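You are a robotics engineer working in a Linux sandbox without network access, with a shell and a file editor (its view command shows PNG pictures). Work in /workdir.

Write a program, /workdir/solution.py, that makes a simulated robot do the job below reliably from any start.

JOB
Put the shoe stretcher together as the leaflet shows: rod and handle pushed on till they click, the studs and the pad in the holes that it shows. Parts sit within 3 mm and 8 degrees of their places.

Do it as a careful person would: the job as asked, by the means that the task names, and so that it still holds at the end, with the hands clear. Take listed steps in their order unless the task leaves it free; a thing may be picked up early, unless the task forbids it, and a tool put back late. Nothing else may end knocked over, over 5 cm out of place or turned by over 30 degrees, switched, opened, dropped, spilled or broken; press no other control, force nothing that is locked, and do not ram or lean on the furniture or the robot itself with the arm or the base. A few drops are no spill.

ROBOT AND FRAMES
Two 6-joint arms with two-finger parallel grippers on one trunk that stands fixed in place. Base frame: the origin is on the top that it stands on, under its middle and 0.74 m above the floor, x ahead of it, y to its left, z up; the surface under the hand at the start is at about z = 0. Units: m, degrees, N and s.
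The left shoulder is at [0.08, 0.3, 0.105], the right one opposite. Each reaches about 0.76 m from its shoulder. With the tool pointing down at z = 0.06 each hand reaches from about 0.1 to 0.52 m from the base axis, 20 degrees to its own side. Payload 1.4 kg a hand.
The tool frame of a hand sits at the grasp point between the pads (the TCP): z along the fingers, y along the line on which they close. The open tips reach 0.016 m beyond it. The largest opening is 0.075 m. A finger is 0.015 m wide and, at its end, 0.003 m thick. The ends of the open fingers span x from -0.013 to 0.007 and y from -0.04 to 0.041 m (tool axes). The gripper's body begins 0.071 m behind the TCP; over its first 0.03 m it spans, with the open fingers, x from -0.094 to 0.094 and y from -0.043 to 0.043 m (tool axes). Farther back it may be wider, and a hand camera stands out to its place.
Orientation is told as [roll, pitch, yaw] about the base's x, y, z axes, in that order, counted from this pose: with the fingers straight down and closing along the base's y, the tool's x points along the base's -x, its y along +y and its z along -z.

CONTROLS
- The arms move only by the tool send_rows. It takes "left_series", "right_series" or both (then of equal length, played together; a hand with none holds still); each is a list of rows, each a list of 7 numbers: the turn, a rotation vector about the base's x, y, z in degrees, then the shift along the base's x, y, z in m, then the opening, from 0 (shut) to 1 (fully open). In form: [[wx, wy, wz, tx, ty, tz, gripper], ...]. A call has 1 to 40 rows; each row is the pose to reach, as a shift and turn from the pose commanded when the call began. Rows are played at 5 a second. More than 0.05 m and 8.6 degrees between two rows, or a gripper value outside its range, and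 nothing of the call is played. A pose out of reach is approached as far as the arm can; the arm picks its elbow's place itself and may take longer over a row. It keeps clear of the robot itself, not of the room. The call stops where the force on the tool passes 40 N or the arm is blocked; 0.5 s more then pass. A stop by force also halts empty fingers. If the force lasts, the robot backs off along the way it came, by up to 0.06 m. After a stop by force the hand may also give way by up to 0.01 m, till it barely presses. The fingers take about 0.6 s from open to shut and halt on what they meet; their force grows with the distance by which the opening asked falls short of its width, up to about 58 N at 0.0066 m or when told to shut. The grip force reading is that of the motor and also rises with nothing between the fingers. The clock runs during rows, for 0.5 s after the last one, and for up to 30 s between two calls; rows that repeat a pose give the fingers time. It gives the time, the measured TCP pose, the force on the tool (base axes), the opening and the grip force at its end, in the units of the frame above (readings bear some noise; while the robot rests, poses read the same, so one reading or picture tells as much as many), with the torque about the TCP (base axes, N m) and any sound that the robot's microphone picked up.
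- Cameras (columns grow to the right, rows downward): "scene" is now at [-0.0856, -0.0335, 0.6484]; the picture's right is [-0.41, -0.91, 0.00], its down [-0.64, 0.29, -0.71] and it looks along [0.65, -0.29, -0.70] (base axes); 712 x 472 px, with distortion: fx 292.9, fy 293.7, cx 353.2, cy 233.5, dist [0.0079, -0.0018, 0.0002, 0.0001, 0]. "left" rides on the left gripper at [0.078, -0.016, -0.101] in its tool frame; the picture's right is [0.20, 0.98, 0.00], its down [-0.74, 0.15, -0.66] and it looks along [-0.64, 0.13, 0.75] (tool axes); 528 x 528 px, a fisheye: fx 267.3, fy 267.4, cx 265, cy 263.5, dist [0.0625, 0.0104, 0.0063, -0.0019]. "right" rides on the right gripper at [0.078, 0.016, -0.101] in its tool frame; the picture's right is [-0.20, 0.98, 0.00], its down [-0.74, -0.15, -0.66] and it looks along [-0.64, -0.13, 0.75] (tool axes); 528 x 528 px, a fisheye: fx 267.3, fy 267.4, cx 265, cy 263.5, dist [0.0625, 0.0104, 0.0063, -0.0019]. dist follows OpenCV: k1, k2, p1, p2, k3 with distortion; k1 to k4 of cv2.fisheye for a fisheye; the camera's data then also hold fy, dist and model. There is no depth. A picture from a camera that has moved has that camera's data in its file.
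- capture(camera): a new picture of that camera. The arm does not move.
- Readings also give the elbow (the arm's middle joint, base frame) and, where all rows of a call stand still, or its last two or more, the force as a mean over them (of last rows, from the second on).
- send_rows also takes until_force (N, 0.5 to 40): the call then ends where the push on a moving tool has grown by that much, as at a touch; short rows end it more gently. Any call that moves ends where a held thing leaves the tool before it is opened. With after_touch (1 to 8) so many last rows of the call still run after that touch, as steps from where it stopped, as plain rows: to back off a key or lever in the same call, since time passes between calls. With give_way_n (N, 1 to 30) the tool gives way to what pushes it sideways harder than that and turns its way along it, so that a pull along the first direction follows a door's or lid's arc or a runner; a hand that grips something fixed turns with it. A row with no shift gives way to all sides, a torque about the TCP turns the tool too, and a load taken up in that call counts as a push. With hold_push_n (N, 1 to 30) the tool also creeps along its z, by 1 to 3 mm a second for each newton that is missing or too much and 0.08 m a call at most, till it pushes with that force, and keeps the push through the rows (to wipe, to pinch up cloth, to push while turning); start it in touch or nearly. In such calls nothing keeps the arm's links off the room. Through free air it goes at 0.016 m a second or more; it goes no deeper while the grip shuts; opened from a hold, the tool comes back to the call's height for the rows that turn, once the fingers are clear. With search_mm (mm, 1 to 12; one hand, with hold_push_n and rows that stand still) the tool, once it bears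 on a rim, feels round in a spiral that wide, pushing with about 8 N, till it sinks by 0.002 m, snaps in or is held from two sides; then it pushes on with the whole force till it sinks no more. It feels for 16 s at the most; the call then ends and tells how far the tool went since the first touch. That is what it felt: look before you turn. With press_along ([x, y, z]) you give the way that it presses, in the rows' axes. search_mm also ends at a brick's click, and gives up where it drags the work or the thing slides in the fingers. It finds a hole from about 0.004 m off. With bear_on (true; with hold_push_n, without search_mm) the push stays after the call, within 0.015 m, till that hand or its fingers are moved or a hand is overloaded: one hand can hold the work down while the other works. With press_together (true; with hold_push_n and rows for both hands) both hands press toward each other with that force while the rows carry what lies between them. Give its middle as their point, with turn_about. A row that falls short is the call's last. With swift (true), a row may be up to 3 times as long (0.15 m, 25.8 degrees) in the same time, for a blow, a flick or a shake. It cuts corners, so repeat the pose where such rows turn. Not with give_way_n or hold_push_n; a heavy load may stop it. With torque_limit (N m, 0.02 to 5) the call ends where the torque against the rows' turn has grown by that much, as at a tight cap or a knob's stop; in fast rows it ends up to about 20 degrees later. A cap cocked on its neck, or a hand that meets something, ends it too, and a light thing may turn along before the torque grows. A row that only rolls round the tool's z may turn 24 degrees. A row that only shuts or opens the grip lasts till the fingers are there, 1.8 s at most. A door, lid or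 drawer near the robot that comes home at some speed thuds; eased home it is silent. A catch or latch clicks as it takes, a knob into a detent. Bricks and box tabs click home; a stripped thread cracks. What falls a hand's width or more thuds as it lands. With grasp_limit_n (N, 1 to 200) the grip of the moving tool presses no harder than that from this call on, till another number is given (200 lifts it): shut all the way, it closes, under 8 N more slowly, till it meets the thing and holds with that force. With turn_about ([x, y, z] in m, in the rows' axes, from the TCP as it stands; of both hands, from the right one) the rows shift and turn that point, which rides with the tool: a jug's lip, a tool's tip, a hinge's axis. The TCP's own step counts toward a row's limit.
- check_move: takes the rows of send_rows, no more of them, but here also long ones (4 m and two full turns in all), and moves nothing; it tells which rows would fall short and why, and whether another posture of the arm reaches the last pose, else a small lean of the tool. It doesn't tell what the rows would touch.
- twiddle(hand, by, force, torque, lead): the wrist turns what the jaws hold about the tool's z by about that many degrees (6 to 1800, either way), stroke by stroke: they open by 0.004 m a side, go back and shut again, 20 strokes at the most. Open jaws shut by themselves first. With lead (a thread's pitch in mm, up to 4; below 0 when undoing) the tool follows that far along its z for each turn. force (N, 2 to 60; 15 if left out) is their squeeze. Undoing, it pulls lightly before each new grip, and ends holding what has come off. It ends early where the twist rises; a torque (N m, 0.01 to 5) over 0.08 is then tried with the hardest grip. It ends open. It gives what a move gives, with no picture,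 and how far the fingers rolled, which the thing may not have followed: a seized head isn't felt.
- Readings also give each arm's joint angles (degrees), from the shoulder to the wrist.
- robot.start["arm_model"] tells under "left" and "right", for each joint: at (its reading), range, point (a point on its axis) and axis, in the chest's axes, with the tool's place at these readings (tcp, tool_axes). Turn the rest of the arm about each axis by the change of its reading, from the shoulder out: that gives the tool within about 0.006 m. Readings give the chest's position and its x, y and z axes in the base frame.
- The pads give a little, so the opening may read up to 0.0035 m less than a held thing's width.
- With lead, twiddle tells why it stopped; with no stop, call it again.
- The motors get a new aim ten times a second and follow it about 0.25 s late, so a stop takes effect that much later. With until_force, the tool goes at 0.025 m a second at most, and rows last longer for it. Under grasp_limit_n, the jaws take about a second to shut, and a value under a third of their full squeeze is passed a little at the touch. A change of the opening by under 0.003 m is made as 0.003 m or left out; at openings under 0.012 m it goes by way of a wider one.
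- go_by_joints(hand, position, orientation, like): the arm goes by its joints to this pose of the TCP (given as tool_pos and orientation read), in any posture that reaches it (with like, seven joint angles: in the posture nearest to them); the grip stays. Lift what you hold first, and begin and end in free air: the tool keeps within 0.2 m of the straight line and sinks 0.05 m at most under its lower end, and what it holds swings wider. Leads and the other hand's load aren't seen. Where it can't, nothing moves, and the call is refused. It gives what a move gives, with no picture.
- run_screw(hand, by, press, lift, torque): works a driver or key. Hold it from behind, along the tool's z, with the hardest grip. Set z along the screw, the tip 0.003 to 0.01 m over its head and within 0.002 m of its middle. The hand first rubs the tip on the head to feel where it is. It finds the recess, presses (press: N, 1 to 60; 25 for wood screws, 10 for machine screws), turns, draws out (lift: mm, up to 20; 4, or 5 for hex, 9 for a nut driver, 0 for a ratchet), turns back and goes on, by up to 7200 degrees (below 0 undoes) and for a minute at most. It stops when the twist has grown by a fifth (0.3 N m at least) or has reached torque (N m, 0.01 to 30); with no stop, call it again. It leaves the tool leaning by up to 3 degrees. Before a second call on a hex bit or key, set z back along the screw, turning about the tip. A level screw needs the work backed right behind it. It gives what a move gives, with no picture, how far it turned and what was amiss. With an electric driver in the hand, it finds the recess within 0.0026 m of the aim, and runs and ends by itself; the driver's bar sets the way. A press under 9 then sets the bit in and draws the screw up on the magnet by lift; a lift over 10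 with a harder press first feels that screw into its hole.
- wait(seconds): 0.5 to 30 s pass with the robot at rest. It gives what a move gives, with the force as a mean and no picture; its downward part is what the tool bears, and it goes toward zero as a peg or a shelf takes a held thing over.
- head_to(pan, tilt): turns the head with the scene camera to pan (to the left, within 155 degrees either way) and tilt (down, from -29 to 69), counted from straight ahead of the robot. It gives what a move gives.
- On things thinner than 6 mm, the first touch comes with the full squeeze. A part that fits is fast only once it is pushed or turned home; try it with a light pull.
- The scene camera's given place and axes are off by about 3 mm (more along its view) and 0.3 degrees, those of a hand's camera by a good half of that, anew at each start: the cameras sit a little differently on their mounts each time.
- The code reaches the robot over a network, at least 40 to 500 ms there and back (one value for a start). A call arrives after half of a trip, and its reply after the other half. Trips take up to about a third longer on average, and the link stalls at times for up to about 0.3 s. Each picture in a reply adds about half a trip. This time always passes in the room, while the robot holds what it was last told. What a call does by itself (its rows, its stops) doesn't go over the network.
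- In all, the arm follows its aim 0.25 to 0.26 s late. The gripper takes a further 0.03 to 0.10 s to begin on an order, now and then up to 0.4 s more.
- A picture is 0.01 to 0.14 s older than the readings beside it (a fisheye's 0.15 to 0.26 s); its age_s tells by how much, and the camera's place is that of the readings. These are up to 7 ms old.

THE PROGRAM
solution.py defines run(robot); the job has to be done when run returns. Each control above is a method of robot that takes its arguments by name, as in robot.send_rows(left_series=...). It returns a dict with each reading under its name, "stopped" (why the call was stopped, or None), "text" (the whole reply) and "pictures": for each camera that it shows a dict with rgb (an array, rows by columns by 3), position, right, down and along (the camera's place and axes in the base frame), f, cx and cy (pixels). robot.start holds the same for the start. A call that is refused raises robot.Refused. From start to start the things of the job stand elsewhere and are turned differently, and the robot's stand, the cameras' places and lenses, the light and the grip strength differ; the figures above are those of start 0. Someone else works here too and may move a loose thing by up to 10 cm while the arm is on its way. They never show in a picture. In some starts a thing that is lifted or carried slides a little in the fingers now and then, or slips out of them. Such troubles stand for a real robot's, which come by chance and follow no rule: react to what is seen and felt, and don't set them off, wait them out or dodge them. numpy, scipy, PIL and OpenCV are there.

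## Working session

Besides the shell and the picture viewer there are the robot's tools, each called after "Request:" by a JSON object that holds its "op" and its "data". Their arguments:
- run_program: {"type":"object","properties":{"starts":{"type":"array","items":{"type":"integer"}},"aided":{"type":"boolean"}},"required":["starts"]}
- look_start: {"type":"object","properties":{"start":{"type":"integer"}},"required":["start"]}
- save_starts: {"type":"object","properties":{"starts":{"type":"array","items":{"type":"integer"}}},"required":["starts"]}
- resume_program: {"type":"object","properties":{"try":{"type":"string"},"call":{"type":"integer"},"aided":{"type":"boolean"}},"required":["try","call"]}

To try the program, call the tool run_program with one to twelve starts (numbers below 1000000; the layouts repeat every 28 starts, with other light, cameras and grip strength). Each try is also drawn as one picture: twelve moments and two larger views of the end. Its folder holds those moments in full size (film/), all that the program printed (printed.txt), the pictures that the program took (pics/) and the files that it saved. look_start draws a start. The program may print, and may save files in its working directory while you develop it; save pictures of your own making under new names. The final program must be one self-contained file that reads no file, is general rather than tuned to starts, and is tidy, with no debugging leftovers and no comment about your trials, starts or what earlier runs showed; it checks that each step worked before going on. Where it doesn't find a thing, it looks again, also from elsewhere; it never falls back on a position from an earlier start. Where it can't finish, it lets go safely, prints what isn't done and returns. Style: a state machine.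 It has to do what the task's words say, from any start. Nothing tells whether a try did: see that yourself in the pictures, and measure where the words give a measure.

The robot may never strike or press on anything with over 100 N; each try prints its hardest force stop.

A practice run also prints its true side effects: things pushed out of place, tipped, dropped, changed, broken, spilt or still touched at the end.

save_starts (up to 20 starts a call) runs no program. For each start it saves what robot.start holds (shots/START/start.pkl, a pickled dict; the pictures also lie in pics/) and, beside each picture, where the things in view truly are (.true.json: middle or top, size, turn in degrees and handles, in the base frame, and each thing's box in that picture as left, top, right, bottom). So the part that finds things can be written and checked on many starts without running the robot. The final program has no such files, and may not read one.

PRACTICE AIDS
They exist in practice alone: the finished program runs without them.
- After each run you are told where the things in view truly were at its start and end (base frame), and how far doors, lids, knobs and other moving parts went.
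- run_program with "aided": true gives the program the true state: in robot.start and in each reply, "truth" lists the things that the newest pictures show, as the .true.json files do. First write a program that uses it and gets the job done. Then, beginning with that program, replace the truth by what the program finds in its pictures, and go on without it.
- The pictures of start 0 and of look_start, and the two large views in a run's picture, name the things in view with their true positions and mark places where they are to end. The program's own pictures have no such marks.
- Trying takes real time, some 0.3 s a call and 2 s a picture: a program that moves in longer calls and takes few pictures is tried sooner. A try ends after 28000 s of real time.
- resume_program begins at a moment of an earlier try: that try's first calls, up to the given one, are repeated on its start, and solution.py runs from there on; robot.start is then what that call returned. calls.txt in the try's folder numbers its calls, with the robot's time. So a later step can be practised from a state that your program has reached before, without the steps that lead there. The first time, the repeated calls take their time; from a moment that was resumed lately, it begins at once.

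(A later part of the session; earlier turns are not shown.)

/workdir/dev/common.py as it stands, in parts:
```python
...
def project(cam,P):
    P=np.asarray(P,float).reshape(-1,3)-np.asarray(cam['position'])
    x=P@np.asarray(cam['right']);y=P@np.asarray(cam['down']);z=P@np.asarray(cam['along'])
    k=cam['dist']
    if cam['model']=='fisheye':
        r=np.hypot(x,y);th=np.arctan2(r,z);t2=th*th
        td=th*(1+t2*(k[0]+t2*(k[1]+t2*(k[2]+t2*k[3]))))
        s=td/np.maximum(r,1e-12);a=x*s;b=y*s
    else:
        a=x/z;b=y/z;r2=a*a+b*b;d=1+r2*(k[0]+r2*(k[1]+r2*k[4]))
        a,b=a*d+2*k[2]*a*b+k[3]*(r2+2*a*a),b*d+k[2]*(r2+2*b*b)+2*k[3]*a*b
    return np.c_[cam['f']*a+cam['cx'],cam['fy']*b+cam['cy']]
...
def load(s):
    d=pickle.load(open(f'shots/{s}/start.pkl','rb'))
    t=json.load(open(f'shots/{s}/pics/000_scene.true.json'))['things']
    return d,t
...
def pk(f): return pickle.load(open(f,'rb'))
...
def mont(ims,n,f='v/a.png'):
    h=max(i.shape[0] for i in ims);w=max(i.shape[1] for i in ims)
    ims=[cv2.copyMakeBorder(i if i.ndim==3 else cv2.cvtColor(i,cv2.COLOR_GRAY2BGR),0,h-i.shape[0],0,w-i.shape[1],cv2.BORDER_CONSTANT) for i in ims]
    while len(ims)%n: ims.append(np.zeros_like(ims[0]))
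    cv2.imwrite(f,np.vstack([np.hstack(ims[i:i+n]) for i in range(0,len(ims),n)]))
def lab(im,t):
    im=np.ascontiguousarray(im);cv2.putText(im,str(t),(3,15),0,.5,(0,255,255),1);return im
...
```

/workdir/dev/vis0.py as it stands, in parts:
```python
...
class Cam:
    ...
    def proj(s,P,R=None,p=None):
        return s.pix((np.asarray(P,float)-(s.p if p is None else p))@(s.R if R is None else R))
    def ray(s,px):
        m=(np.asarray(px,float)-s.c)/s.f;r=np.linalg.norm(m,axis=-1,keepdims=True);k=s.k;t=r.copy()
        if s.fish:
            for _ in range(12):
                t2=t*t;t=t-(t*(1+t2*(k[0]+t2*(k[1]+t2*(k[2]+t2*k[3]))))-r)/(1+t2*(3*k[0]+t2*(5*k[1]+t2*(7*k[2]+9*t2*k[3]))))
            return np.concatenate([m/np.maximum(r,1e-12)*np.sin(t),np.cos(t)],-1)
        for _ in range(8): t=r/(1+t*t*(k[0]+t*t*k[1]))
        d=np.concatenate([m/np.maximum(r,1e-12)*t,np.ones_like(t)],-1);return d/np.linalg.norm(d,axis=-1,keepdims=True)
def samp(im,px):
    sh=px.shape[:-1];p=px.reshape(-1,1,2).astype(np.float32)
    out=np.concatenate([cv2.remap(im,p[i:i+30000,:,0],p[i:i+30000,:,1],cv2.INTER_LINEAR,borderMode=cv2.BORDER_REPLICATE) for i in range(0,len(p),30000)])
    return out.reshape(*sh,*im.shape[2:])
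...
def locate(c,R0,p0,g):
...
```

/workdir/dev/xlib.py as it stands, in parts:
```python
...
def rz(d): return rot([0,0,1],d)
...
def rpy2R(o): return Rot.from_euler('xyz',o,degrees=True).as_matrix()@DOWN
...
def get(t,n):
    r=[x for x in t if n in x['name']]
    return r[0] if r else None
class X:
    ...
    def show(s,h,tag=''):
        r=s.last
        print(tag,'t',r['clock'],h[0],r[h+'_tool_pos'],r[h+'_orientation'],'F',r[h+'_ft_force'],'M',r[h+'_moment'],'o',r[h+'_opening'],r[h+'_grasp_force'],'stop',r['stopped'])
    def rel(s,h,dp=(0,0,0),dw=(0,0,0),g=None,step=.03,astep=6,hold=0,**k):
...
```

View /workdir/v/a.png

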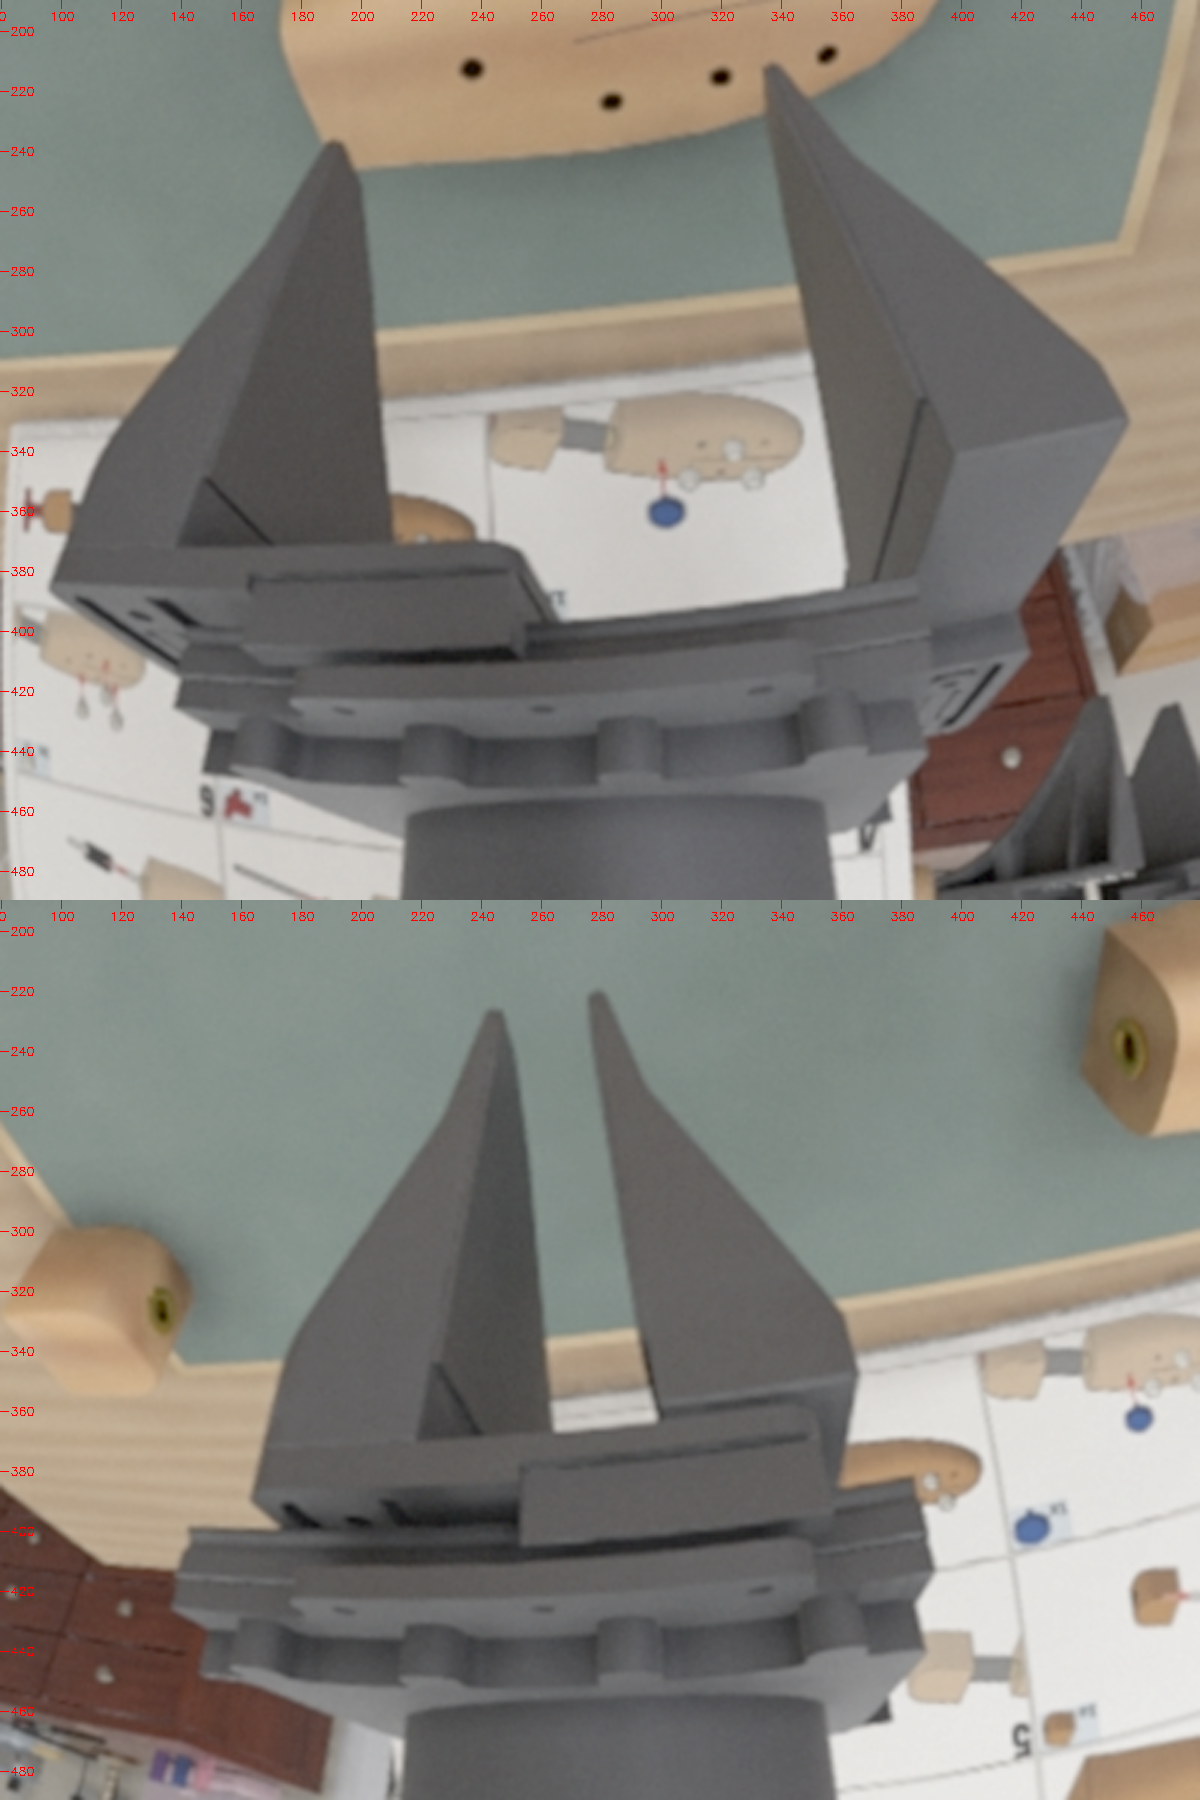

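View /workdir/v/b.png

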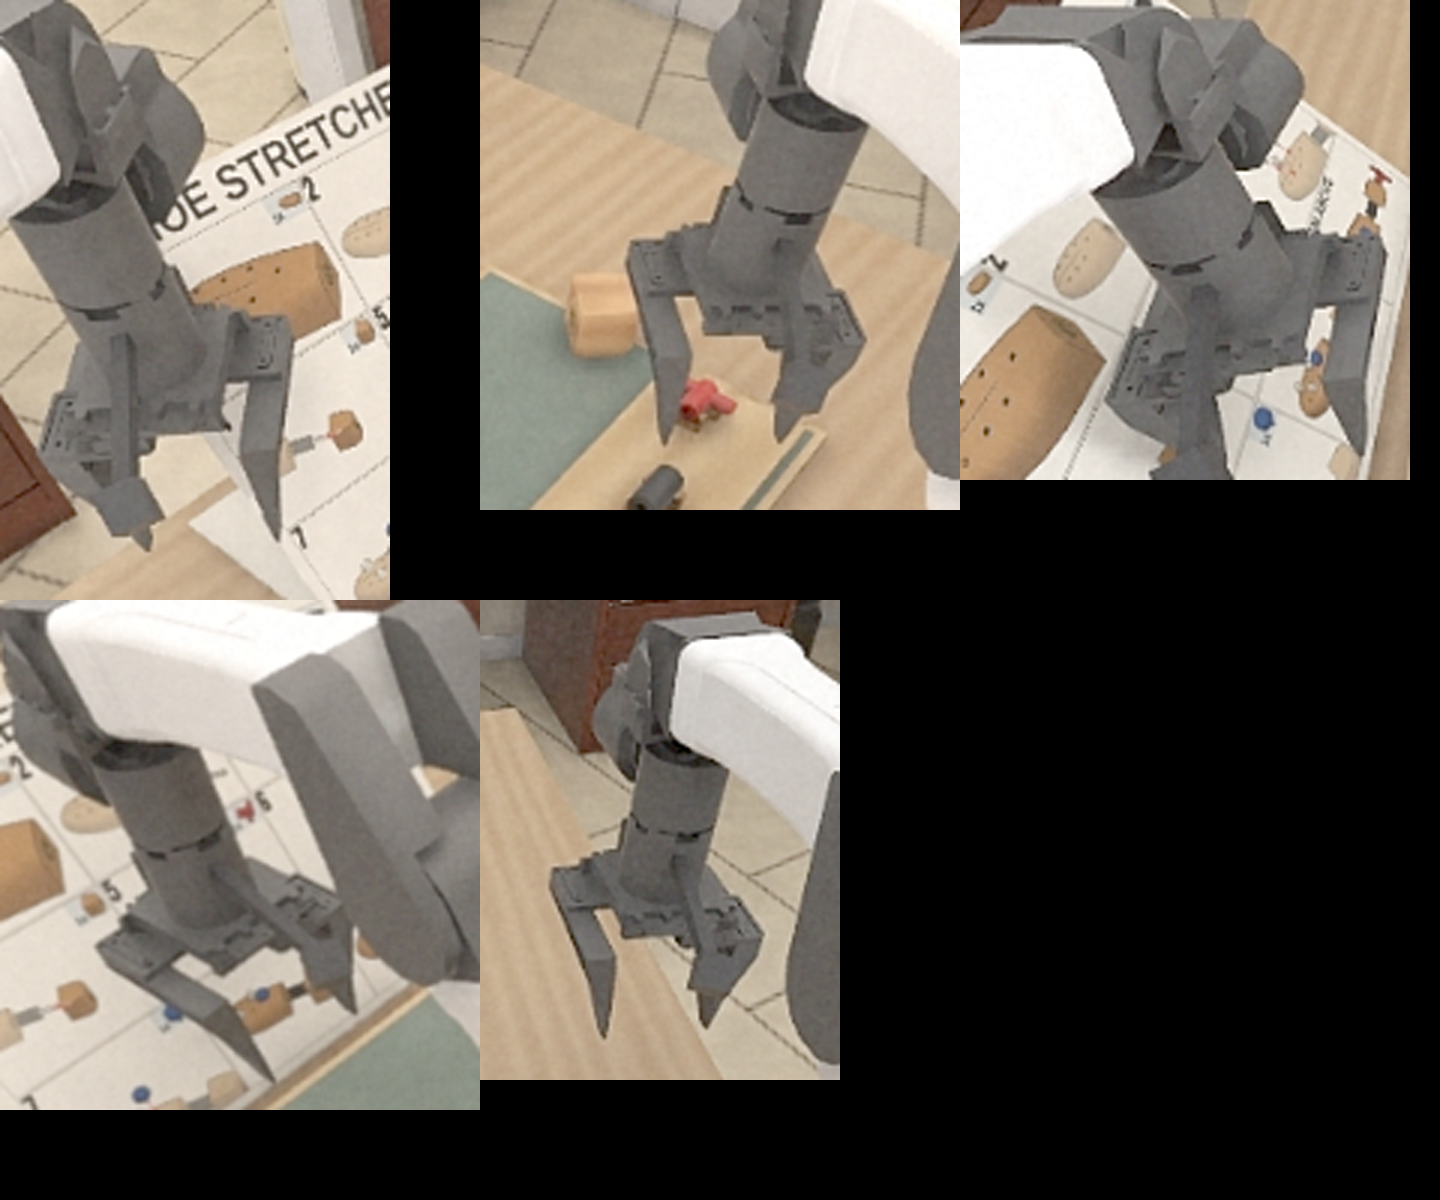

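```bash
cd /workdir; cat > dev/t9.py <<'E'
from vis0 import *
np.set_printoptions(suppress=True,linewidth=200,precision=4)
def toolcam(d,r,h):
    c=Cam(d);p=np.array(r[h+'_tool_pos']);R=rpy2R(r[h+'_orientation']);c.p=R.T@(c.p-p);c.R=R.T@c.R;return c
for h in ('left','right'):
    M=[]
    for s in range(28):
        d,t=load(s);c=toolcam(d['pictures'][h],d,h);M.append(np.r_[c.p,c.R.T.ravel(),c.f,c.c,c.k])
    print(h,np.mean(M,0),np.std(M,0))
d=pk('runs/005_start2/g20.pkl');c=toolcam(d,d['read'],'right')
def tri(a,b,sg):
    r=[c.R@c.ray([80+p[0]/3-.33,190+(p[1]-o)/3-.33]) for p,o in((a,0),(b,900))]
    o=[c.p-[0,sg*.0375,0],c.p-[0,sg*.0075,0]];A=sum(np.eye(3)-np.outer(v,v) for v in r);bb=sum((np.eye(3)-np.outer(v,v))@p for v,p in zip(r,o))
    X=np.linalg.solve(A,bb);return X,np.linalg.norm(np.cross(X-o[0],r[0]))
for n,a,b,sg in [('tip',(335,143),(495,1012),-1),('far',(361,185),(512,1045),-1),('B',(262,250),(445,1115),-1),('C',(108,442),(295,1340),-1),('D',(50,588),(252,1500),-1),('E',(205,478),(434,1362),-1),('F',(180,545),(416,1440),-1),('G',(510,545),(800,1405),-1),('H',(250,578),(521,1468),-1),('farbase',(392,540),(553,1428),-1),
  ('tip',(772,66),(597,992),1),('B',(855,158),(647,1087),1),('C',(1100,362),(843,1315),1),('D',(1128,418),(858,1372),1),('inner',(955,452),(660,1402),1),('farbase',(848,585),(657,1420),1)]:
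    print(n,sg,*tri(a,b,sg))
for n,a in [('pl',(190,1530)),('pr',(912,1480)),('pl2',(175,1607)),('pr2',(934,1570)),('pl3',(203,1672)),('pr3',(922,1645)),('cl',(406,1725)),('cr',(825,1702))]:
    r=c.R@c.ray([80+a[0]/3,190+(a[1]-900)/3]);print(n,[ (c.p+r*(x-c.p[0])/r[0]) for x in(-.044,-.01,0)])
E
python3 dev/t9.py
```

```text
left [  0.0777  -0.0161  -0.1005   0.203    0.9792  -0.0003  -0.7385   0.1529  -0.6567  -0.643    0.1335   0.7542 267.3    267.4    265.     263.5      0.0625   0.0104   0.0063  -0.0019] [0.0005 0.0004 0.0001 0.0011 0.0002 0.001  0.0006 0.0012 0.0007 0.0008 0.0009 0.0006 0.     0.     0.     0.     0.     0.     0.     0.    ]
right [  0.0776   0.0161  -0.1013  -0.2031   0.9792  -0.0002  -0.7386  -0.1533  -0.6565  -0.6429  -0.1332   0.7543 267.3    267.4    265.     263.5      0.0625   0.0104   0.0063  -0.0019] [0.0006 0.0007 0.0002 0.0009 0.0002 0.001  0.0007 0.0011 0.0007 0.0007 0.0009 0.0006 0.     0.     0.     0.     0.     0.     0.     0.    ]
tip -1 [ 0.0061 -0.0025  0.0144] 5.104475565730412e-05
far -1 [-0.0036 -0.0016  0.0157] 0.0012041722340779696
B -1 [ 0.0082 -0.0076 -0.0146] 0.0003593175618587751
C -1 [ 0.0042 -0.0254 -0.0472] 0.0006807842215250098
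D -1 [ 0.0042 -0.0259 -0.069 ] 0.00029486956970467017
E -1 [ 0.0059 -0.0056 -0.054 ] 3.034248500451801e-05
F -1 [ 0.0048 -0.0071 -0.0628] 0.00013168025720488655
G -1 [ 0.0033  0.0328 -0.0632] 0.00029117265546471725
H -1 [ 0.0066  0.0049 -0.0678] 3.977272404996742e-05
farbase -1 [-0.0474 -0.0034 -0.0353] 5.052186274666287e-06
tip 1 [0.0061 0.0004 0.0147] 0.00019885581254847434
B 1 [ 0.0064  0.0065 -0.0132] 0.00025526168526184744
C 1 [ 0.0058  0.024  -0.0544] 0.00018553433136965543
D 1 [ 0.0058  0.0239 -0.0616] 5.5679820634927464e-05
inner 1 [ 0.0066  0.0039 -0.0619] 0.00015260263976055104
farbase 1 [-0.0227 -0.0014 -0.0556] 0.0067627123414343016
pl [array([-0.044 , -0.0769, -0.0546]), array([-0.01  , -0.0511, -0.0677]), array([ 0.    , -0.0435, -0.0715])]
pr [array([-0.044 ,  0.0462, -0.0549]), array([-0.01  ,  0.0377, -0.0679]), array([ 0.    ,  0.0352, -0.0717])]
pl2 [array([-0.044 , -0.076 , -0.0691]), array([-0.01  , -0.0505, -0.0781]), array([ 0.    , -0.043 , -0.0808])]
pr2 [array([-0.044 ,  0.046 , -0.0695]), array([-0.01  ,  0.0376, -0.0784]), array([ 0.    ,  0.0351, -0.081 ])]
pl3 [array([-0.044 , -0.0676, -0.0797]), array([-0.01  , -0.0444, -0.0858]), array([ 0.    , -0.0376, -0.0876])]
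pr3 [array([-0.044 ,  0.0419, -0.0799]), array([-0.01  ,  0.0346, -0.0859]), array([ 0.    ,  0.0325, -0.0877])]
cl [array([-0.044 , -0.0316, -0.0856]), array([-0.01  , -0.0184, -0.09  ]), array([ 0.    , -0.0146, -0.0913])]
cr [array([-0.044 ,  0.0273, -0.0855]), array([-0.01  ,  0.0241, -0.0899]), array([ 0.    ,  0.0232, -0.0912])]
```

```bash
cd /workdir; cat > dev/t10.py <<'E'
from vis0 import *
np.set_printoptions(suppress=True,linewidth=220,precision=2)
import glob
for f in sorted(glob.glob('runs/004_start2/*.pkl'))[:4]+['runs/005_start2/g20.pkl']:
    d=pk(f);r=d['read'];c=Cam(d);p=np.array(r['right_tool_pos']);R=rpy2R(r['right_orientation']);print((R.T@(c.p-p))*1e3,end=' ')
print()
g=[.292,.157,-.03,.0165];rows=[]
for s in range(28):
    d,t=load(s);b=get(t,'board');c=Cam(d['pictures']['scene']);B=rz(b['yaw']);O=np.array([*b['centre'][:2],0])
    R,p,_,e=locate(c,B.T@c.R,B.T@(c.p-O),g);im=c.rgb.astype(np.float32)
    def col(P): return np.median(samp(im,c.proj(np.array(P,float),R,p)),0)
    mat=col([[u,v,.009] for u in np.arange(-.27,.2,.02) for v in(-.01,.1,.13)])
    o={'rack':col([[u,-.05,.017] for u in np.arange(-.2,.2,.02)]),'table':col([[-.33,v,0] for v in np.arange(-.1,.1,.02)]),'toe':col([[u,.04,.05] for u in (-.09,-.125,-.145)]),'blue':col([[-.235,-.06,.043]]),'white':col([[u,-.12,.042] for u in(-.26,-.212,-.164)]),'black':col([[.135,-.1,.04]]),'red':col([[.24,-.075,.04]])}
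    ab=lambda x:np.array([np.log(x[0]/x[1]),np.log(x[2]/x[1]),np.log(x[1])])
    rows.append([ab(v)-ab(mat) for v in o.values()])
    gr=[np.median(d['pictures'][h]['rgb'][465:520,230:330].reshape(-1,3),0) for h in('left','right')]
    if s%2==0:print(s,mat,ab(mat),'grip',gr,'noise',np.std(im[...,1]-cv2.blur(im[...,1],(5,5))).round(1),'pos',(B@p+O-c.p)*1e3)
rows=np.array(rows)
for i,k in enumerate(o):print(k,np.median(rows[:,i],0),np.percentile(rows[:,i],10,axis=0),np.percentile(rows[:,i],90,axis=0))
for n in 'toe1 mid sp2 he1 rod2 leaf2'.split():
    im=pk('runs/004_start2/'+n+'.pkl')['rgb'].astype(float);m=(im[...,0]<im[...,1]*.88)&(im[...,2]<im[...,1]);print(n,np.median(im[m],0),np.median(im[465:520,230:330].reshape(-1,3),0))
E
python3 dev/t10.py
```

```text
[  78.13   15.91 -101.3 ] [  77.12   16.06 -101.08] [  77.2    15.38 -101.06] [  77.47   15.21 -101.39] [  78.26   15.75 -101.51] 
0 [88.31 93.82 82.2 ] [-0.06 -0.13  4.54] grip [array([63., 60., 58.]), array([59., 59., 59.])] noise 7.1 pos [-10.53  -4.86  -5.47]
2 [105.04 115.99 104.83] [-0.1  -0.1   4.75] grip [array([56., 55., 56.]), array([51., 51., 53.])] noise 11.5 pos [-0.02  4.62  0.14]
4 [ 98.8  109.96  97.62] [-0.11 -0.12  4.7 ] grip [array([59., 57., 57.]), array([52., 50., 48.])] noise 10.8 pos [ 2.6  -5.97 -3.5 ]
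6 [80.01 89.3  77.56] [-0.11 -0.14  4.49] grip [array([78., 74., 70.]), array([64., 61., 58.])] noise 8.0 pos [ -2.58 -10.18  -3.53]
8 [48.18 57.28 50.18] [-0.17 -0.13  4.05] grip [array([87., 81., 76.]), array([49., 49., 46.])] noise 7.6 pos [ 0.87 46.82 27.73]
10 [ 97.4  104.88  91.18] [-0.07 -0.14  4.65] grip [array([77., 76., 74.]), array([60., 59., 57.])] noise 7.4 pos [-1.77 -3.7  -5.93]
12 [ 94.85 102.1   87.64] [-0.07 -0.15  4.63] grip [array([53., 49., 44.]), array([54., 49., 44.])] noise 9.6 pos [-0.76 -6.59 -2.8 ]
14 [100.31 105.64  90.11] [-0.05 -0.16  4.66] grip [array([58., 54., 52.]), array([86., 88., 90.])] noise 7.2 pos [ -5.61 -11.69  -8.6 ]
16 [80.   91.65 81.56] [-0.14 -0.12  4.52] grip [array([65., 65., 65.]), array([44., 45., 42.])] noise 8.3 pos [-4.42 -8.06 -5.93]
18 [88.94 92.85 78.96] [-0.04 -0.16  4.53] grip [array([88., 77., 72.]), array([60., 56., 53.])] noise 7.2 pos [ -2.2  -12.35  -1.89]
20 [ 95.03 105.27  88.6 ] [-0.1  -0.17  4.66] grip [array([75., 68., 62.]), array([66., 62., 58.])] noise 7.1 pos [ -2.06 -14.84  -4.17]
22 [82.04 92.95 84.4 ] [-0.12 -0.1   4.53] grip [array([82., 76., 72.]), array([59., 57., 54.])] noise 7.2 pos [ -7.43 -11.46  -6.77]
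24 [83.06 96.14 84.  ] [-0.15 -0.14  4.57] grip [array([73.5, 73. , 71. ]), array([39., 40., 39.])] noise 6.4 pos [-5.41 -2.35 -3.09]
26 [119.05 134.67 116.69] [-0.12 -0.14  4.9 ] grip [array([69., 68., 64.]), array([70., 65., 60.])] noise 8.7 pos [ -4.04  -6.95 -11.25]
rack [ 0.3  -0.22  0.37] [ 0.29 -0.24  0.33] [ 0.31 -0.2   0.42]
table [ 0.31 -0.18  0.28] [ 0.3  -0.19  0.23] [ 0.33 -0.17  0.37]
toe [ 0.43 -0.3   0.28] [ 0.41 -0.33  0.24] [ 0.45 -0.27  0.32]
blue [-0.22  0.6  -0.  ] [-0.29  0.57 -0.05] [-0.19  0.65  0.05]
white [0.13 0.06 0.81] [0.1  0.05 0.71] [0.15 0.09 0.85]
black [ 0.15  0.09 -0.54] [ 0.12  0.05 -0.66] [ 0.18  0.11 -0.42]
red [ 1.04  0.03 -0.54] [ 0.13 -0.   -0.72] [ 1.21  0.09 -0.34]
toe1 [78. 90. 84.] [47.  47.  48.5]
mid [84. 97. 90.] [48. 48. 49.]
sp2 [79. 92. 86.] [50. 50. 51.]
he1 [82. 95. 88.] [40. 38. 38.]
rod2 [ 88. 102.  95.] [50. 50. 50.]
leaf2 [ 91. 105.  98.] [44. 42. 42.]
```

```bash
mkdir -p /workdir/src; cd /workdir; cat > src/a_geometry.py <<'E'
import itertools
import math

import cv2
import numpy as np
from scipy.spatial import ConvexHull
from scipy.spatial.transform import Rotation

# ---------------------------------------------------------------- geometry
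# Metres and radians; a pose is a 4 x 4 matrix.

MM = 0.001
DEG = math.pi / 180
EX, EY, EZ = np.eye(3)


def skew(v):
    return np.array([[0, -v[2], v[1]], [v[2], 0, -v[0]], [-v[1], v[0], 0]])


def unit(v):
    return v / np.maximum(np.linalg.norm(v, axis=-1, keepdims=True), 1e-12)


def turn(vector):
    """The pose that turns by a rotation vector."""
    result = np.eye(4)
    result[:3, :3] = cv2.Rodrigues(np.asarray(vector, float))[0]
    return result


def shift(*vector):
    """The pose that shifts by x, y, z or by one vector."""
    result = np.eye(4)
    result[:3, 3] = np.ravel(vector)
    return result


def frame(x_axis, z_axis, origin):
    result = shift(origin)
    z_axis = unit(np.asarray(z_axis, float))
    y_axis = unit(np.cross(z_axis, x_axis))
    result[:3, :3] = np.column_stack([np.cross(y_axis, z_axis), y_axis, z_axis])
    return result


def inverse(pose):
    result = np.eye(4)
    result[:3, :3] = pose[:3, :3].T
    result[:3, 3] = -pose[:3, 3] @ pose[:3, :3]
    return result


def carry(pose, points):
    return np.asarray(points) @ pose[:3, :3].T + pose[:3, 3]


def turn_between(start, end):
    """The rotation vector, in the outer axes, from one pose to another."""
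    return Rotation.from_matrix(end[:3, :3] @ start[:3, :3].T).as_rotvec()


def nudged(pose, step):
    """The pose turned about its origin and shifted, both in the outer axes."""
    result = turn(step[:3]) @ pose
    result[:3, 3] = pose[:3, 3] + step[3:]
    return result


def twist_matrix(axes, origin):
    """Maps a step along `axes` (turn about `origin`, shift) to a twist in the base frame."""
    result = np.zeros((6, 6))
    result[:3, :3] = result[3:, 3:] = axes
    result[3:, :3] = skew(origin) @ axes
    return result


def heading(vector):
    return math.atan2(vector[1], vector[0])


def angle_between(a, b):
    return math.acos(np.clip(unit(a) @ unit(b), -1, 1))


# ---------------------------------------------------------------- arm kinematics

SIDES = ("left", "right")
SHOULDER = {"left": np.array([0.06, 0.3, 0.105]), "right": np.array([0.06, -0.3, 0.105])}
SHOULDER_OUT, UPPER_ARM, FOREARM, WRIST = 0.02, 0.264, 0.25224, 0.074
ELBOW_STRAIGHT = 13.76 * DEG
TOOL_OFFSET = np.array([0.044, 0, 0.1663])
JOINT_LOW = np.array([-148, -88, 14, -88, -88, -118]) * DEG
JOINT_HIGH = np.array([148, 118, 175, 88, 88, 118]) * DEG
STIFFNESS = np.array([80.0, 80, 80, 10, 10, 10])  # N m per radian that a joint lies off its aim
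FINGERS_DOWN = np.diag([-1.0, 1, -1, 1])
MAX_OPENING = 0.075


class Chain:
    """An arm at given joint angles: a point on each joint's axis, the axes and the tool's pose."""

    def __init__(self, side, q):
        out = np.array([math.cos(q[0]), math.sin(q[0]), 0])
        across = np.array([-out[1], out[0], 0])

        def slope(angle):
            return out * math.sin(angle) + EZ * math.cos(angle)

        pitch = q[1] + q[2] + q[3]
        shoulder = SHOULDER[side] + SHOULDER_OUT * out
        elbow = shoulder + UPPER_ARM * slope(q[1])
        wrist = elbow + FOREARM * slope(q[1] + q[2] - ELBOW_STRAIGHT)
        centre = wrist + WRIST * slope(pitch)
        swing = slope(pitch + math.pi / 2)
        z_axis = slope(pitch) * math.cos(q[4]) - across * math.sin(q[4])
        y_axis = across * math.cos(q[4]) + slope(pitch) * math.sin(q[4])
        cos, sin = math.cos(q[5]), math.sin(q[5])
        self.tool = np.eye(4)
        self.tool[:3, :3] = np.array([swing * cos + y_axis * sin, y_axis * cos - swing * sin, z_axis]).T
        self.tool[:3, 3] = centre + self.tool[:3, :3] @ TOOL_OFFSET
        self.points = np.array([SHOULDER[side], shoulder, elbow, wrist, centre, centre])
        self.axes = np.array([EZ, across, across, across, swing, z_axis])

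    def twists(self):
        return np.vstack([self.axes.T, np.cross(self.points, self.axes).T])

    def torques(self, force, point):
        """The joint torques that exert `force` at `point`."""
        return np.cross(self.axes, point - self.points) @ force

    def weight_torques(self):
        """The torques that the arm's own weight puts on its joints."""
        masses = ((1.5, self.points[1:3].mean(0), 2), (1.0, self.points[2:4].mean(0), 3),
                  (0.9, self.points[4], 4), (0.8, carry(self.tool, [-0.035, 0, -0.1]), 6))
        return sum(self.torques(-9.81 * kg * EZ, at) * (np.arange(6) < n) for kg, at, n in masses)


def solve_joints(side, tool):
    """The joint angles for a tool pose, whatever their limits; None beyond the arm's length."""
    centre = tool[:3, 3] - tool[:3, :3] @ TOOL_OFFSET - SHOULDER[side]
    q0 = heading(centre)
    cos, sin = math.cos(q0), math.sin(q0)
    m = np.array([[cos, sin, 0], [-sin, cos, 0], [0, 0, 1]]) @ tool[:3, :3]
    pitch = (math.atan2(m[0, 2], m[2, 2]) + 0.5) % (2 * math.pi) - 0.5
    out = math.hypot(centre[0], centre[1]) - SHOULDER_OUT - WRIST * math.sin(pitch)
    up = centre[2] - WRIST * math.cos(pitch)
    bend = (out * out + up * up - UPPER_ARM ** 2 - FOREARM ** 2) / (2 * UPPER_ARM * FOREARM)
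    if abs(bend) > 1:
        return None
    bend = math.acos(bend)
    q1 = math.atan2(out, up) - math.atan2(FOREARM * math.sin(bend), UPPER_ARM + FOREARM * math.cos(bend))
    q2 = bend + ELBOW_STRAIGHT
    return np.array([q0, q1, q2, pitch - q1 - q2, math.asin(np.clip(-m[1, 2], -1, 1)),
                     math.atan2(m[1, 0], m[1, 1])])


def joint_room(q):
    """How far the joints are from their nearest limit (below 0: beyond it)."""
    return -math.pi if q is None else float(min((q - JOINT_LOW).min(), (JOINT_HIGH - q).min()))


def read_tool(reply, side):
    pose = shift(reply[side + "_tool_pos"])
    pose[:3, :3] = Rotation.from_euler("xyz", reply[side + "_orientation"], degrees=True).as_matrix()
    return pose @ FINGERS_DOWN


def read_joints(reply, side):
    """The joint angles; the tool's pose gives them more finely, except with a stretched elbow."""
    q = np.delete(np.array(reply[side + "_joint angles"], float), 2) * DEG
    q[4] -= math.pi / 2
    if side == "left":
        q[[0, 4, 5]] *= -1
    fine = solve_joints(side, read_tool(reply, side))
    return fine if fine is not None and np.abs(fine - q).max() < 1.0 * DEG else q


E
cat > src/c_vision.py <<'E'
# ---------------------------------------------------------------- pictures

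MAT_COLOUR = np.array([85.0, 97.0, 90.0])


def ramp(values, zero, one):
    return np.clip((values - zero) / (one - zero), 0, 1)


def sample(image, pixels):
    flat = pixels.reshape(len(pixels), -1, 2).astype(np.float32)
    values = cv2.remap(image, flat[..., 0], flat[..., 1], cv2.INTER_LINEAR, borderMode=cv2.BORDER_REPLICATE)
    return values.reshape(pixels.shape[:-1] + image.shape[2:])


class Picture:
    """One picture with its lens; colours are judged relative to the green mat's."""

    def __init__(self, camera, data):
        self.camera = camera
        self.raw = np.asarray(data["rgb"], np.float32)
        self.size = np.array(self.raw.shape[1::-1])
        self.focal = np.array([data["f"], data["fy"]])
        self.centre = np.array([data["cx"], data["cy"]])
        self.fisheye = data["model"] == "fisheye"
        self.bend = np.array(data["dist"][:4] if self.fisheye else [*data["dist"][:2], 0, 0])
        self.given_pose = frame(data["right"], data["along"], data["position"])
        self.balance(MAT_COLOUR)

    def balance(self, mat_colour):
        self.rgb = cv2.GaussianBlur(self.raw, (0, 0), 0.6) * (MAT_COLOUR / mat_colour).astype(np.float32)
        self.masks = {}

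    def _distort(self, t):
        k, s = self.bend, t * t
        return t * (1 + s * (k[0] + s * (k[1] + s * (k[2] + s * k[3]))))

    def pixels(self, points):
        """Where points in the camera's frame appear."""
        off = np.hypot(points[..., 0], points[..., 1])
        angle = np.minimum(np.arctan2(off, points[..., 2]), 1.4)
        radius = self._distort(angle if self.fisheye else np.tan(np.minimum(angle, 1.1)))
        return points[..., :2] * (radius / np.maximum(off, 1e-12))[..., None] * self.focal + self.centre

    def rays(self, pixels):
        plane = (pixels - self.centre) / self.focal
        radius = np.linalg.norm(plane, axis=-1, keepdims=True)
        grid = np.linspace(0, 1.9 if not self.fisheye else 1.4, 1500)
        t = np.interp(radius, self._distort(grid), grid)
        angle = t if self.fisheye else np.arctan(t)
        return np.concatenate([unit(plane) * np.sin(angle), np.cos(angle)], axis=-1)

    def shows(self, pixels, border=4):
        inside = ((pixels > border) & (pixels < self.size - 1 - border)).all(-1)
        return inside & (np.linalg.norm(pixels - self.centre, axis=-1) < 305) if self.fisheye else inside

    def mask(self, colour):
        """How well each pixel has one of the named colours, from 0 to 1."""
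        if colour not in self.masks:
            logs = np.log(self.rgb + 4) - np.log(MAT_COLOUR + 4).astype(np.float32)
            red, blue, light = logs[..., 0] - logs[..., 1], logs[..., 2] - logs[..., 1], logs[..., 1]
            self.masks[colour] = self._judge(colour, red, blue, light).astype(np.float32)
        return self.masks[colour]

    def _judge(self, colour, red, blue, light):
        if colour == "mat":
            return ramp(red - 0.3 * blue, 0.16, 0.05) * ramp(np.abs(blue), 0.22, 0.10) * ramp(light, -1.2, -0.8)
        if colour == "wood":
            return (ramp(red - 0.5 * blue, 0.16, 0.34) * ramp(red + blue, 0.55, 0.35) * ramp(blue, -0.70, -0.52)
                    * ramp(light, -1.1, -0.7))
        if colour == "brass":
            return ramp(blue + 0.6 * red, -0.17, -0.38) * ramp(blue, -0.35, -0.55)
        if colour == "red":
            return ramp(red + blue, 0.35, 0.70) * ramp(red, 0.4, 0.65)
        if colour == "blue":
            return ramp(blue - red, 0.2, 0.5)
        if colour == "hole":
            around = cv2.morphologyEx(np.ascontiguousarray(self.rgb[..., 0]), cv2.MORPH_CLOSE, np.ones((27, 27)))
            return ramp(self.rgb[..., 0] / (around + 1), 0.75, 0.45)
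        grey = ramp(blue, -0.16, -0.05) * ramp(blue, 0.40, 0.28) * ramp(red, 0.45, 0.3)
        if colour == "black":
            return grey * ramp(light, 0.05, -0.2) * np.maximum(ramp(red + blue, 0.03, 0.12), ramp(light, -0.45, -0.7))
        low = {"white": 0.15, "steel": -0.05}[colour]
        return grey * ramp(light, low, low + 0.25)

    def find_edges(self, pixels, normals, reach, colour):
        """Along each outward normal, the offset at which `colour` ends, and how sure that is."""
        steps = np.arange(-math.ceil(reach.max()) - 2.5, math.ceil(reach.max()) + 2.6, 0.5)
        line = pixels[:, None] + steps[:, None] * normals[:, None]
        along = (normals[:, ::-1] * [1, -1])[:, None]
        rgb = sum(sample(self.rgb, line + k * along) for k in (-1, 0, 1)) / 3
        mask = sample(self.mask(colour), line)
        slope = (rgb[:, 7:-3] - rgb[:, 3:-7])
        slope = np.linalg.norm(slope - 0.45 * slope.mean(-1, keepdims=True), axis=-1)
        inner, outer = np.maximum(mask[:, :-10], mask[:, 2:-8]), np.minimum(mask[:, 10:], mask[:, 8:-2])
        sure = (inner - outer) * ramp(slope, 3, 12)
        steps = steps[5:-5]
        peak = (slope[:, 1:-1] >= slope[:, :-2]) & (slope[:, 1:-1] > slope[:, 2:])
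        near = np.abs(steps[1:-1]) / reach[:, None]
        score = sure[:, 1:-1] * peak * (near <= 1) * (1 - 0.5 * near) * np.minimum(slope[:, 1:-1], 60) ** 0.3
        rows, best = np.arange(len(pixels)), score.argmax(1) + 1
        before, at, after = (slope[rows, best + k] for k in (-1, 0, 1))
        offset = steps[best] + 0.25 * (before - after) / np.minimum(before - 2 * at + after, -1e-6)
        return offset, np.where(score[rows, best - 1] > 0, sure[rows, best], 0)


# ---------------------------------------------------------------- the world as the robot believes it

class Body:
    """A rigid thing, placed relative to a parent: another body, a hand or the base (None)."""

    def __init__(self, name, solids, states):
        self.name, self.solids, self.states = name, solids, states
        self.parent = None
        self.local = None


class Outline:
    """Points on the visible outline of one solid in one picture."""

    def __init__(self, body, solid, points, normals):
        self.body, self.solid, self.points, self.normals = body, solid, points, normals


class World:
    """A Kalman filter over the places of all things and over the errors of arms and cameras.

    An arm's errors are its joints' offsets, their sag under the arm's weight, a shift of its foot,
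    a slack that fades as it moves, and its camera's seat. Pictures correct everything together, by
    matching the outlines of the things' models to colour edges.
    """

    ARM_SPREAD = np.concatenate([
        np.array([1.5, 1.5, 1.5, 3, 3, 3]) * DEG, np.array([0, 0.6, 0.6, 6, 6, 0]) * 1e-3, [5 * MM] * 3,
        [0.25 * DEG] * 3, [0.8 * MM] * 3, [0.2 * DEG] * 3, [1.5 * MM] * 3])
    OFFSET, SAG, FOOT, SLACK, SEAT = slice(0, 6), slice(6, 12), slice(12, 15), slice(15, 21), slice(21, 27)
    USUAL_SAG = np.array([0, 1, 1, 10, 10, 0]) * 1e-3
    SCENE_SPREAD = np.array([0.3 * DEG] * 3 + [3 * MM, 3 * MM, 5 * MM])

    def __init__(self, start):
        count = len(self.ARM_SPREAD)
        self.states = {"left": slice(0, count), "right": slice(count, 2 * count),
                       "scene": slice(2 * count, 2 * count + 6)}
        first = 2 * count + 6
        self.bodies = {name: Body(name, solids, slice(first + 6 * i, first + 6 * i + 6))
                       for i, (name, solids) in enumerate(SHAPES.items())}
        self.errors = np.zeros(first)
        for side in SIDES:
            self.errors[self.states[side]][self.SAG] = self.USUAL_SAG
        spread = np.concatenate([self.ARM_SPREAD, self.ARM_SPREAD, self.SCENE_SPREAD, np.zeros(6 * len(SHAPES))])
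        self.cov = np.diag(spread ** 2)
        self.joints = {side: read_joints(start, side) for side in SIDES}
        self.opening = {side: start[side + "_opening"] for side in SIDES}
        self.mount = {side: inverse(read_tool(start, side)) @ Picture(side, start["pictures"][side]).given_pose
                      for side in SIDES}
        self.mat_colour = {}

    # -- arms

    def take_readings(self, reply):
        for side in SIDES:
            q = read_joints(reply, side)
            travel = np.abs(q - self.joints[side]).max()
            self.joints[side], self.opening[side] = q, reply[side + "_opening"]
            self.loosen_arm(side, math.exp(-travel / (25 * DEG) - 0.01))

    def loosen_arm(self, side, keep):
        slack = np.arange(self.states[side].start, self.states[side].stop)[self.SLACK]
        self.errors[slack] *= keep
        self.cov[slack] *= keep
        self.cov[:, slack] *= keep
        self.cov[slack, slack] += (1 - keep ** 2) * self.ARM_SPREAD[self.SLACK] ** 2

    def true_chain(self, side, q):
        errors = self.errors[self.states[side]]
        return Chain(side, q + errors[self.OFFSET] + errors[self.SAG] * Chain(side, q).weight_torques())

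    def hand_at(self, side, q):
        """Where the hand truly is when the joints read q."""
        errors = self.errors[self.states[side]]
        tool = shift(errors[self.FOOT]) @ self.true_chain(side, q).tool
        return tool @ nudged(np.eye(4), errors[self.SLACK])

    def joints_for(self, side, tool):
        """The joint readings that truly bring the hand to a pose, or None."""
        errors = self.errors[self.states[side]]
        bare = shift(-errors[self.FOOT]) @ tool @ inverse(nudged(np.eye(4), errors[self.SLACK]))
        q = solve_joints(side, bare)
        if q is None:
            return None
        q = q - errors[self.OFFSET]
        return q - errors[self.SAG] * Chain(side, q).weight_torques()

    # -- poses and how they depend on the state

    def pose(self, name):
        if name is None:
            return np.eye(4)
        if name in SIDES:
            return self.hand_at(name, self.joints[name])
        return self.pose(self.bodies[name].parent) @ self.bodies[name].local

    def relative(self, name, to):
        return inverse(self.pose(to)) @ self.pose(name)

    def twists(self, name):
        result = np.zeros((6, len(self.cov)))
        if name in SIDES:
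            own, tool = result[:, self.states[name]], self.pose(name)
            own[:, self.OFFSET] = self.true_chain(name, self.joints[name]).twists()
            own[:, self.SAG] = own[:, self.OFFSET] * Chain(name, self.joints[name]).weight_torques()
            own[3:, self.FOOT] = np.eye(3)
            own[:, self.SLACK] = twist_matrix(tool[:3, :3], tool[:3, 3])
        elif name is not None:
            body = self.bodies[name]
            result = self.twists(body.parent)
            result[:, body.states] = twist_matrix(self.pose(body.parent)[:3, :3], self.pose(name)[:3, 3])
        return result

    def camera_pose(self, picture):
        if picture.camera == "scene":
            return picture.given_pose @ nudged(np.eye(4), self.errors[self.states["scene"]])
        return self.pose(picture.camera) @ self.hand_camera(picture.camera)

    def hand_camera(self, side):
        return self.mount[side] @ nudged(np.eye(4), self.errors[self.states[side]][self.SEAT])

    def camera_twists(self, picture):
        pose = self.camera_pose(picture)
        own = twist_matrix(pose[:3, :3], pose[:3, 3])
        if picture.camera == "scene":
            result = self.twists(None)
            result[:, self.states["scene"]] = own
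        else:
            result = self.twists(picture.camera)
            result[:, self.states[picture.camera]][:, self.SEAT] = own
        return result

    def snapshot(self):
        return self.errors.copy(), self.cov.copy(), {n: (b.parent, b.local) for n, b in self.bodies.items()}

    def restore(self, snapshot):
        self.errors, self.cov = snapshot[0].copy(), snapshot[1].copy()
        for name, (parent, local) in snapshot[2].items():
            self.bodies[name].parent, self.bodies[name].local = parent, local

    def _step(self, step):
        self.errors = self.errors + step[:len(self.errors)]
        for body in self.known():
            body.local = nudged(body.local, step[body.states])

    def known(self):
        return [body for body in self.bodies.values() if self.is_known(body.name)]

    def is_known(self, name):
        body = self.bodies.get(name)
        return body is None or (body.local is not None and self.is_known(body.parent))

    # -- changing beliefs about bodies

    def place(self, name, parent, local, spread):
        """Forgets a body's past. `spread`: turns and shifts in the parent's axes."""
        body = self.bodies[name]
        body.parent, body.local = parent, local
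        self.cov[body.states] = 0
        self.cov[:, body.states] = 0
        self.loosen(name, spread)

    def loosen(self, name, spread):
        states = self.bodies[name].states
        self.cov[states, states] += np.diag(np.square(spread))

    def attach(self, name, parent):
        """Gives a body a new parent; it stays where it is."""
        body, pose = self.bodies[name], self.pose(name)
        change = np.eye(len(self.cov))
        change[body.states] = np.linalg.solve(twist_matrix(self.pose(parent)[:3, :3], pose[:3, 3]),
                                              self.twists(name) - self.twists(parent))
        self.cov = change @ self.cov @ change.T
        body.parent, body.local = parent, inverse(self.pose(parent)) @ pose

    def constrain(self, name, misfit):
        """Tells the filter that misfit(pose in the parent) is 0, give or take 1."""
        body = self.bodies[name]
        value = np.asarray(misfit(body.local))
        slopes = np.zeros((len(value), len(self.cov)))
        slopes[:, body.states] = np.transpose([(misfit(nudged(body.local, 1e-6 * e)) - value) / 1e-6 for e in np.eye(6)])
        gain = self.cov @ slopes.T @ np.linalg.inv(slopes @ self.cov @ slopes.T + np.eye(len(value)))
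        self.cov = self.cov - gain @ slopes @ self.cov
        self._step(-gain @ value)

    # -- seeing

    def placed_solids(self, camera=None):
        """(owner, solid, pose) of all that is known; of the robot, all that this camera can see."""
        result = []
        for body in self.known():
            pose = self.pose(body.name)
            result += [(body.name, solid, pose) for solid in body.solids]
        for side in SIDES:
            hand = self.pose(side)
            result += [(side, solid, hand @ pose) for solid, pose in hand_solids(side, self.opening[side])
                       if side != camera or solid is not CAMERA_BLOCK]
            if side != camera:
                result += [(side + " arm", solid, pose)
                           for solid, pose in arm_solids(self.true_chain(side, self.joints[side]))]
        return result

    @staticmethod
    def hidden(points, eye, solids, owner=None, own_solid=None):
        """Which points have something in front of them, or a like-coloured part of their body behind."""
        result = np.zeros(len(points), bool)
        distance = np.linalg.norm(points - eye, axis=1)
        rays = (points - eye) / distance[:, None]
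        for name, solid, pose in solids:
            if solid is own_solid or not solid.opaque:
                continue
            margin = solid.margin if name != owner else 0
            to_centre = carry(pose, solid.centre) - eye
            near = ~result & (to_centre @ to_centre - (rays @ to_centre) ** 2 < (solid.radius + margin) ** 2)
            if near.any():
                enter, leave = solid.span(carry(inverse(pose), eye), rays[near] @ pose[:3, :3], margin)
                blends = name == owner and own_solid is not None and solid.colour == own_solid.colour
                result[near] = (enter < leave) & (leave > 0) & (blends | (enter < distance[near] - 0.4 * MM))
        return result

    def outlines(self, picture, names):
        camera = self.camera_pose(picture)
        solids = self.placed_solids(picture.camera)
        result = []
        for name, solid, pose in solids:
            if name not in names or solid.colour is None:
                continue
            points, normals = solid.outline(carry(inverse(pose), camera[:3, 3]), 2.5 / picture.focal[0])
            points, normals = carry(pose, points), normals @ pose[:3, :3].T
            keep = picture.shows(picture.pixels(carry(inverse(camera), points)))
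            keep[keep] = ~self.hidden(points[keep], camera[:3, 3], solids, name, solid)
            keep = np.flatnonzero(keep)
            if len(keep) > 2:
                keep = keep[::1 + len(keep) // solid.samples]
                result.append(Outline(name, solid, points[keep], normals[keep]))
        return result

    def balance(self, picture):
        """Sets the picture's colours by the mat, wherever enough of that shows."""
        camera = self.camera_pose(picture)
        u, v = np.meshgrid(np.arange(-0.27, 0.28, 0.012), np.arange(-0.005, 0.14, 0.012))
        points = carry(self.pose("board"), np.column_stack([u.ravel(), v.ravel(), np.full(u.size, 0.001)]))
        pixels = picture.pixels(carry(inverse(camera), points))
        keep = picture.shows(pixels) & ~self.hidden(points, camera[:3, 3], self.placed_solids(picture.camera))
        if keep.sum() > (40 if picture.camera in self.mat_colour else 5):
            colours = sample(cv2.blur(picture.raw, (3, 3)), pixels[keep])
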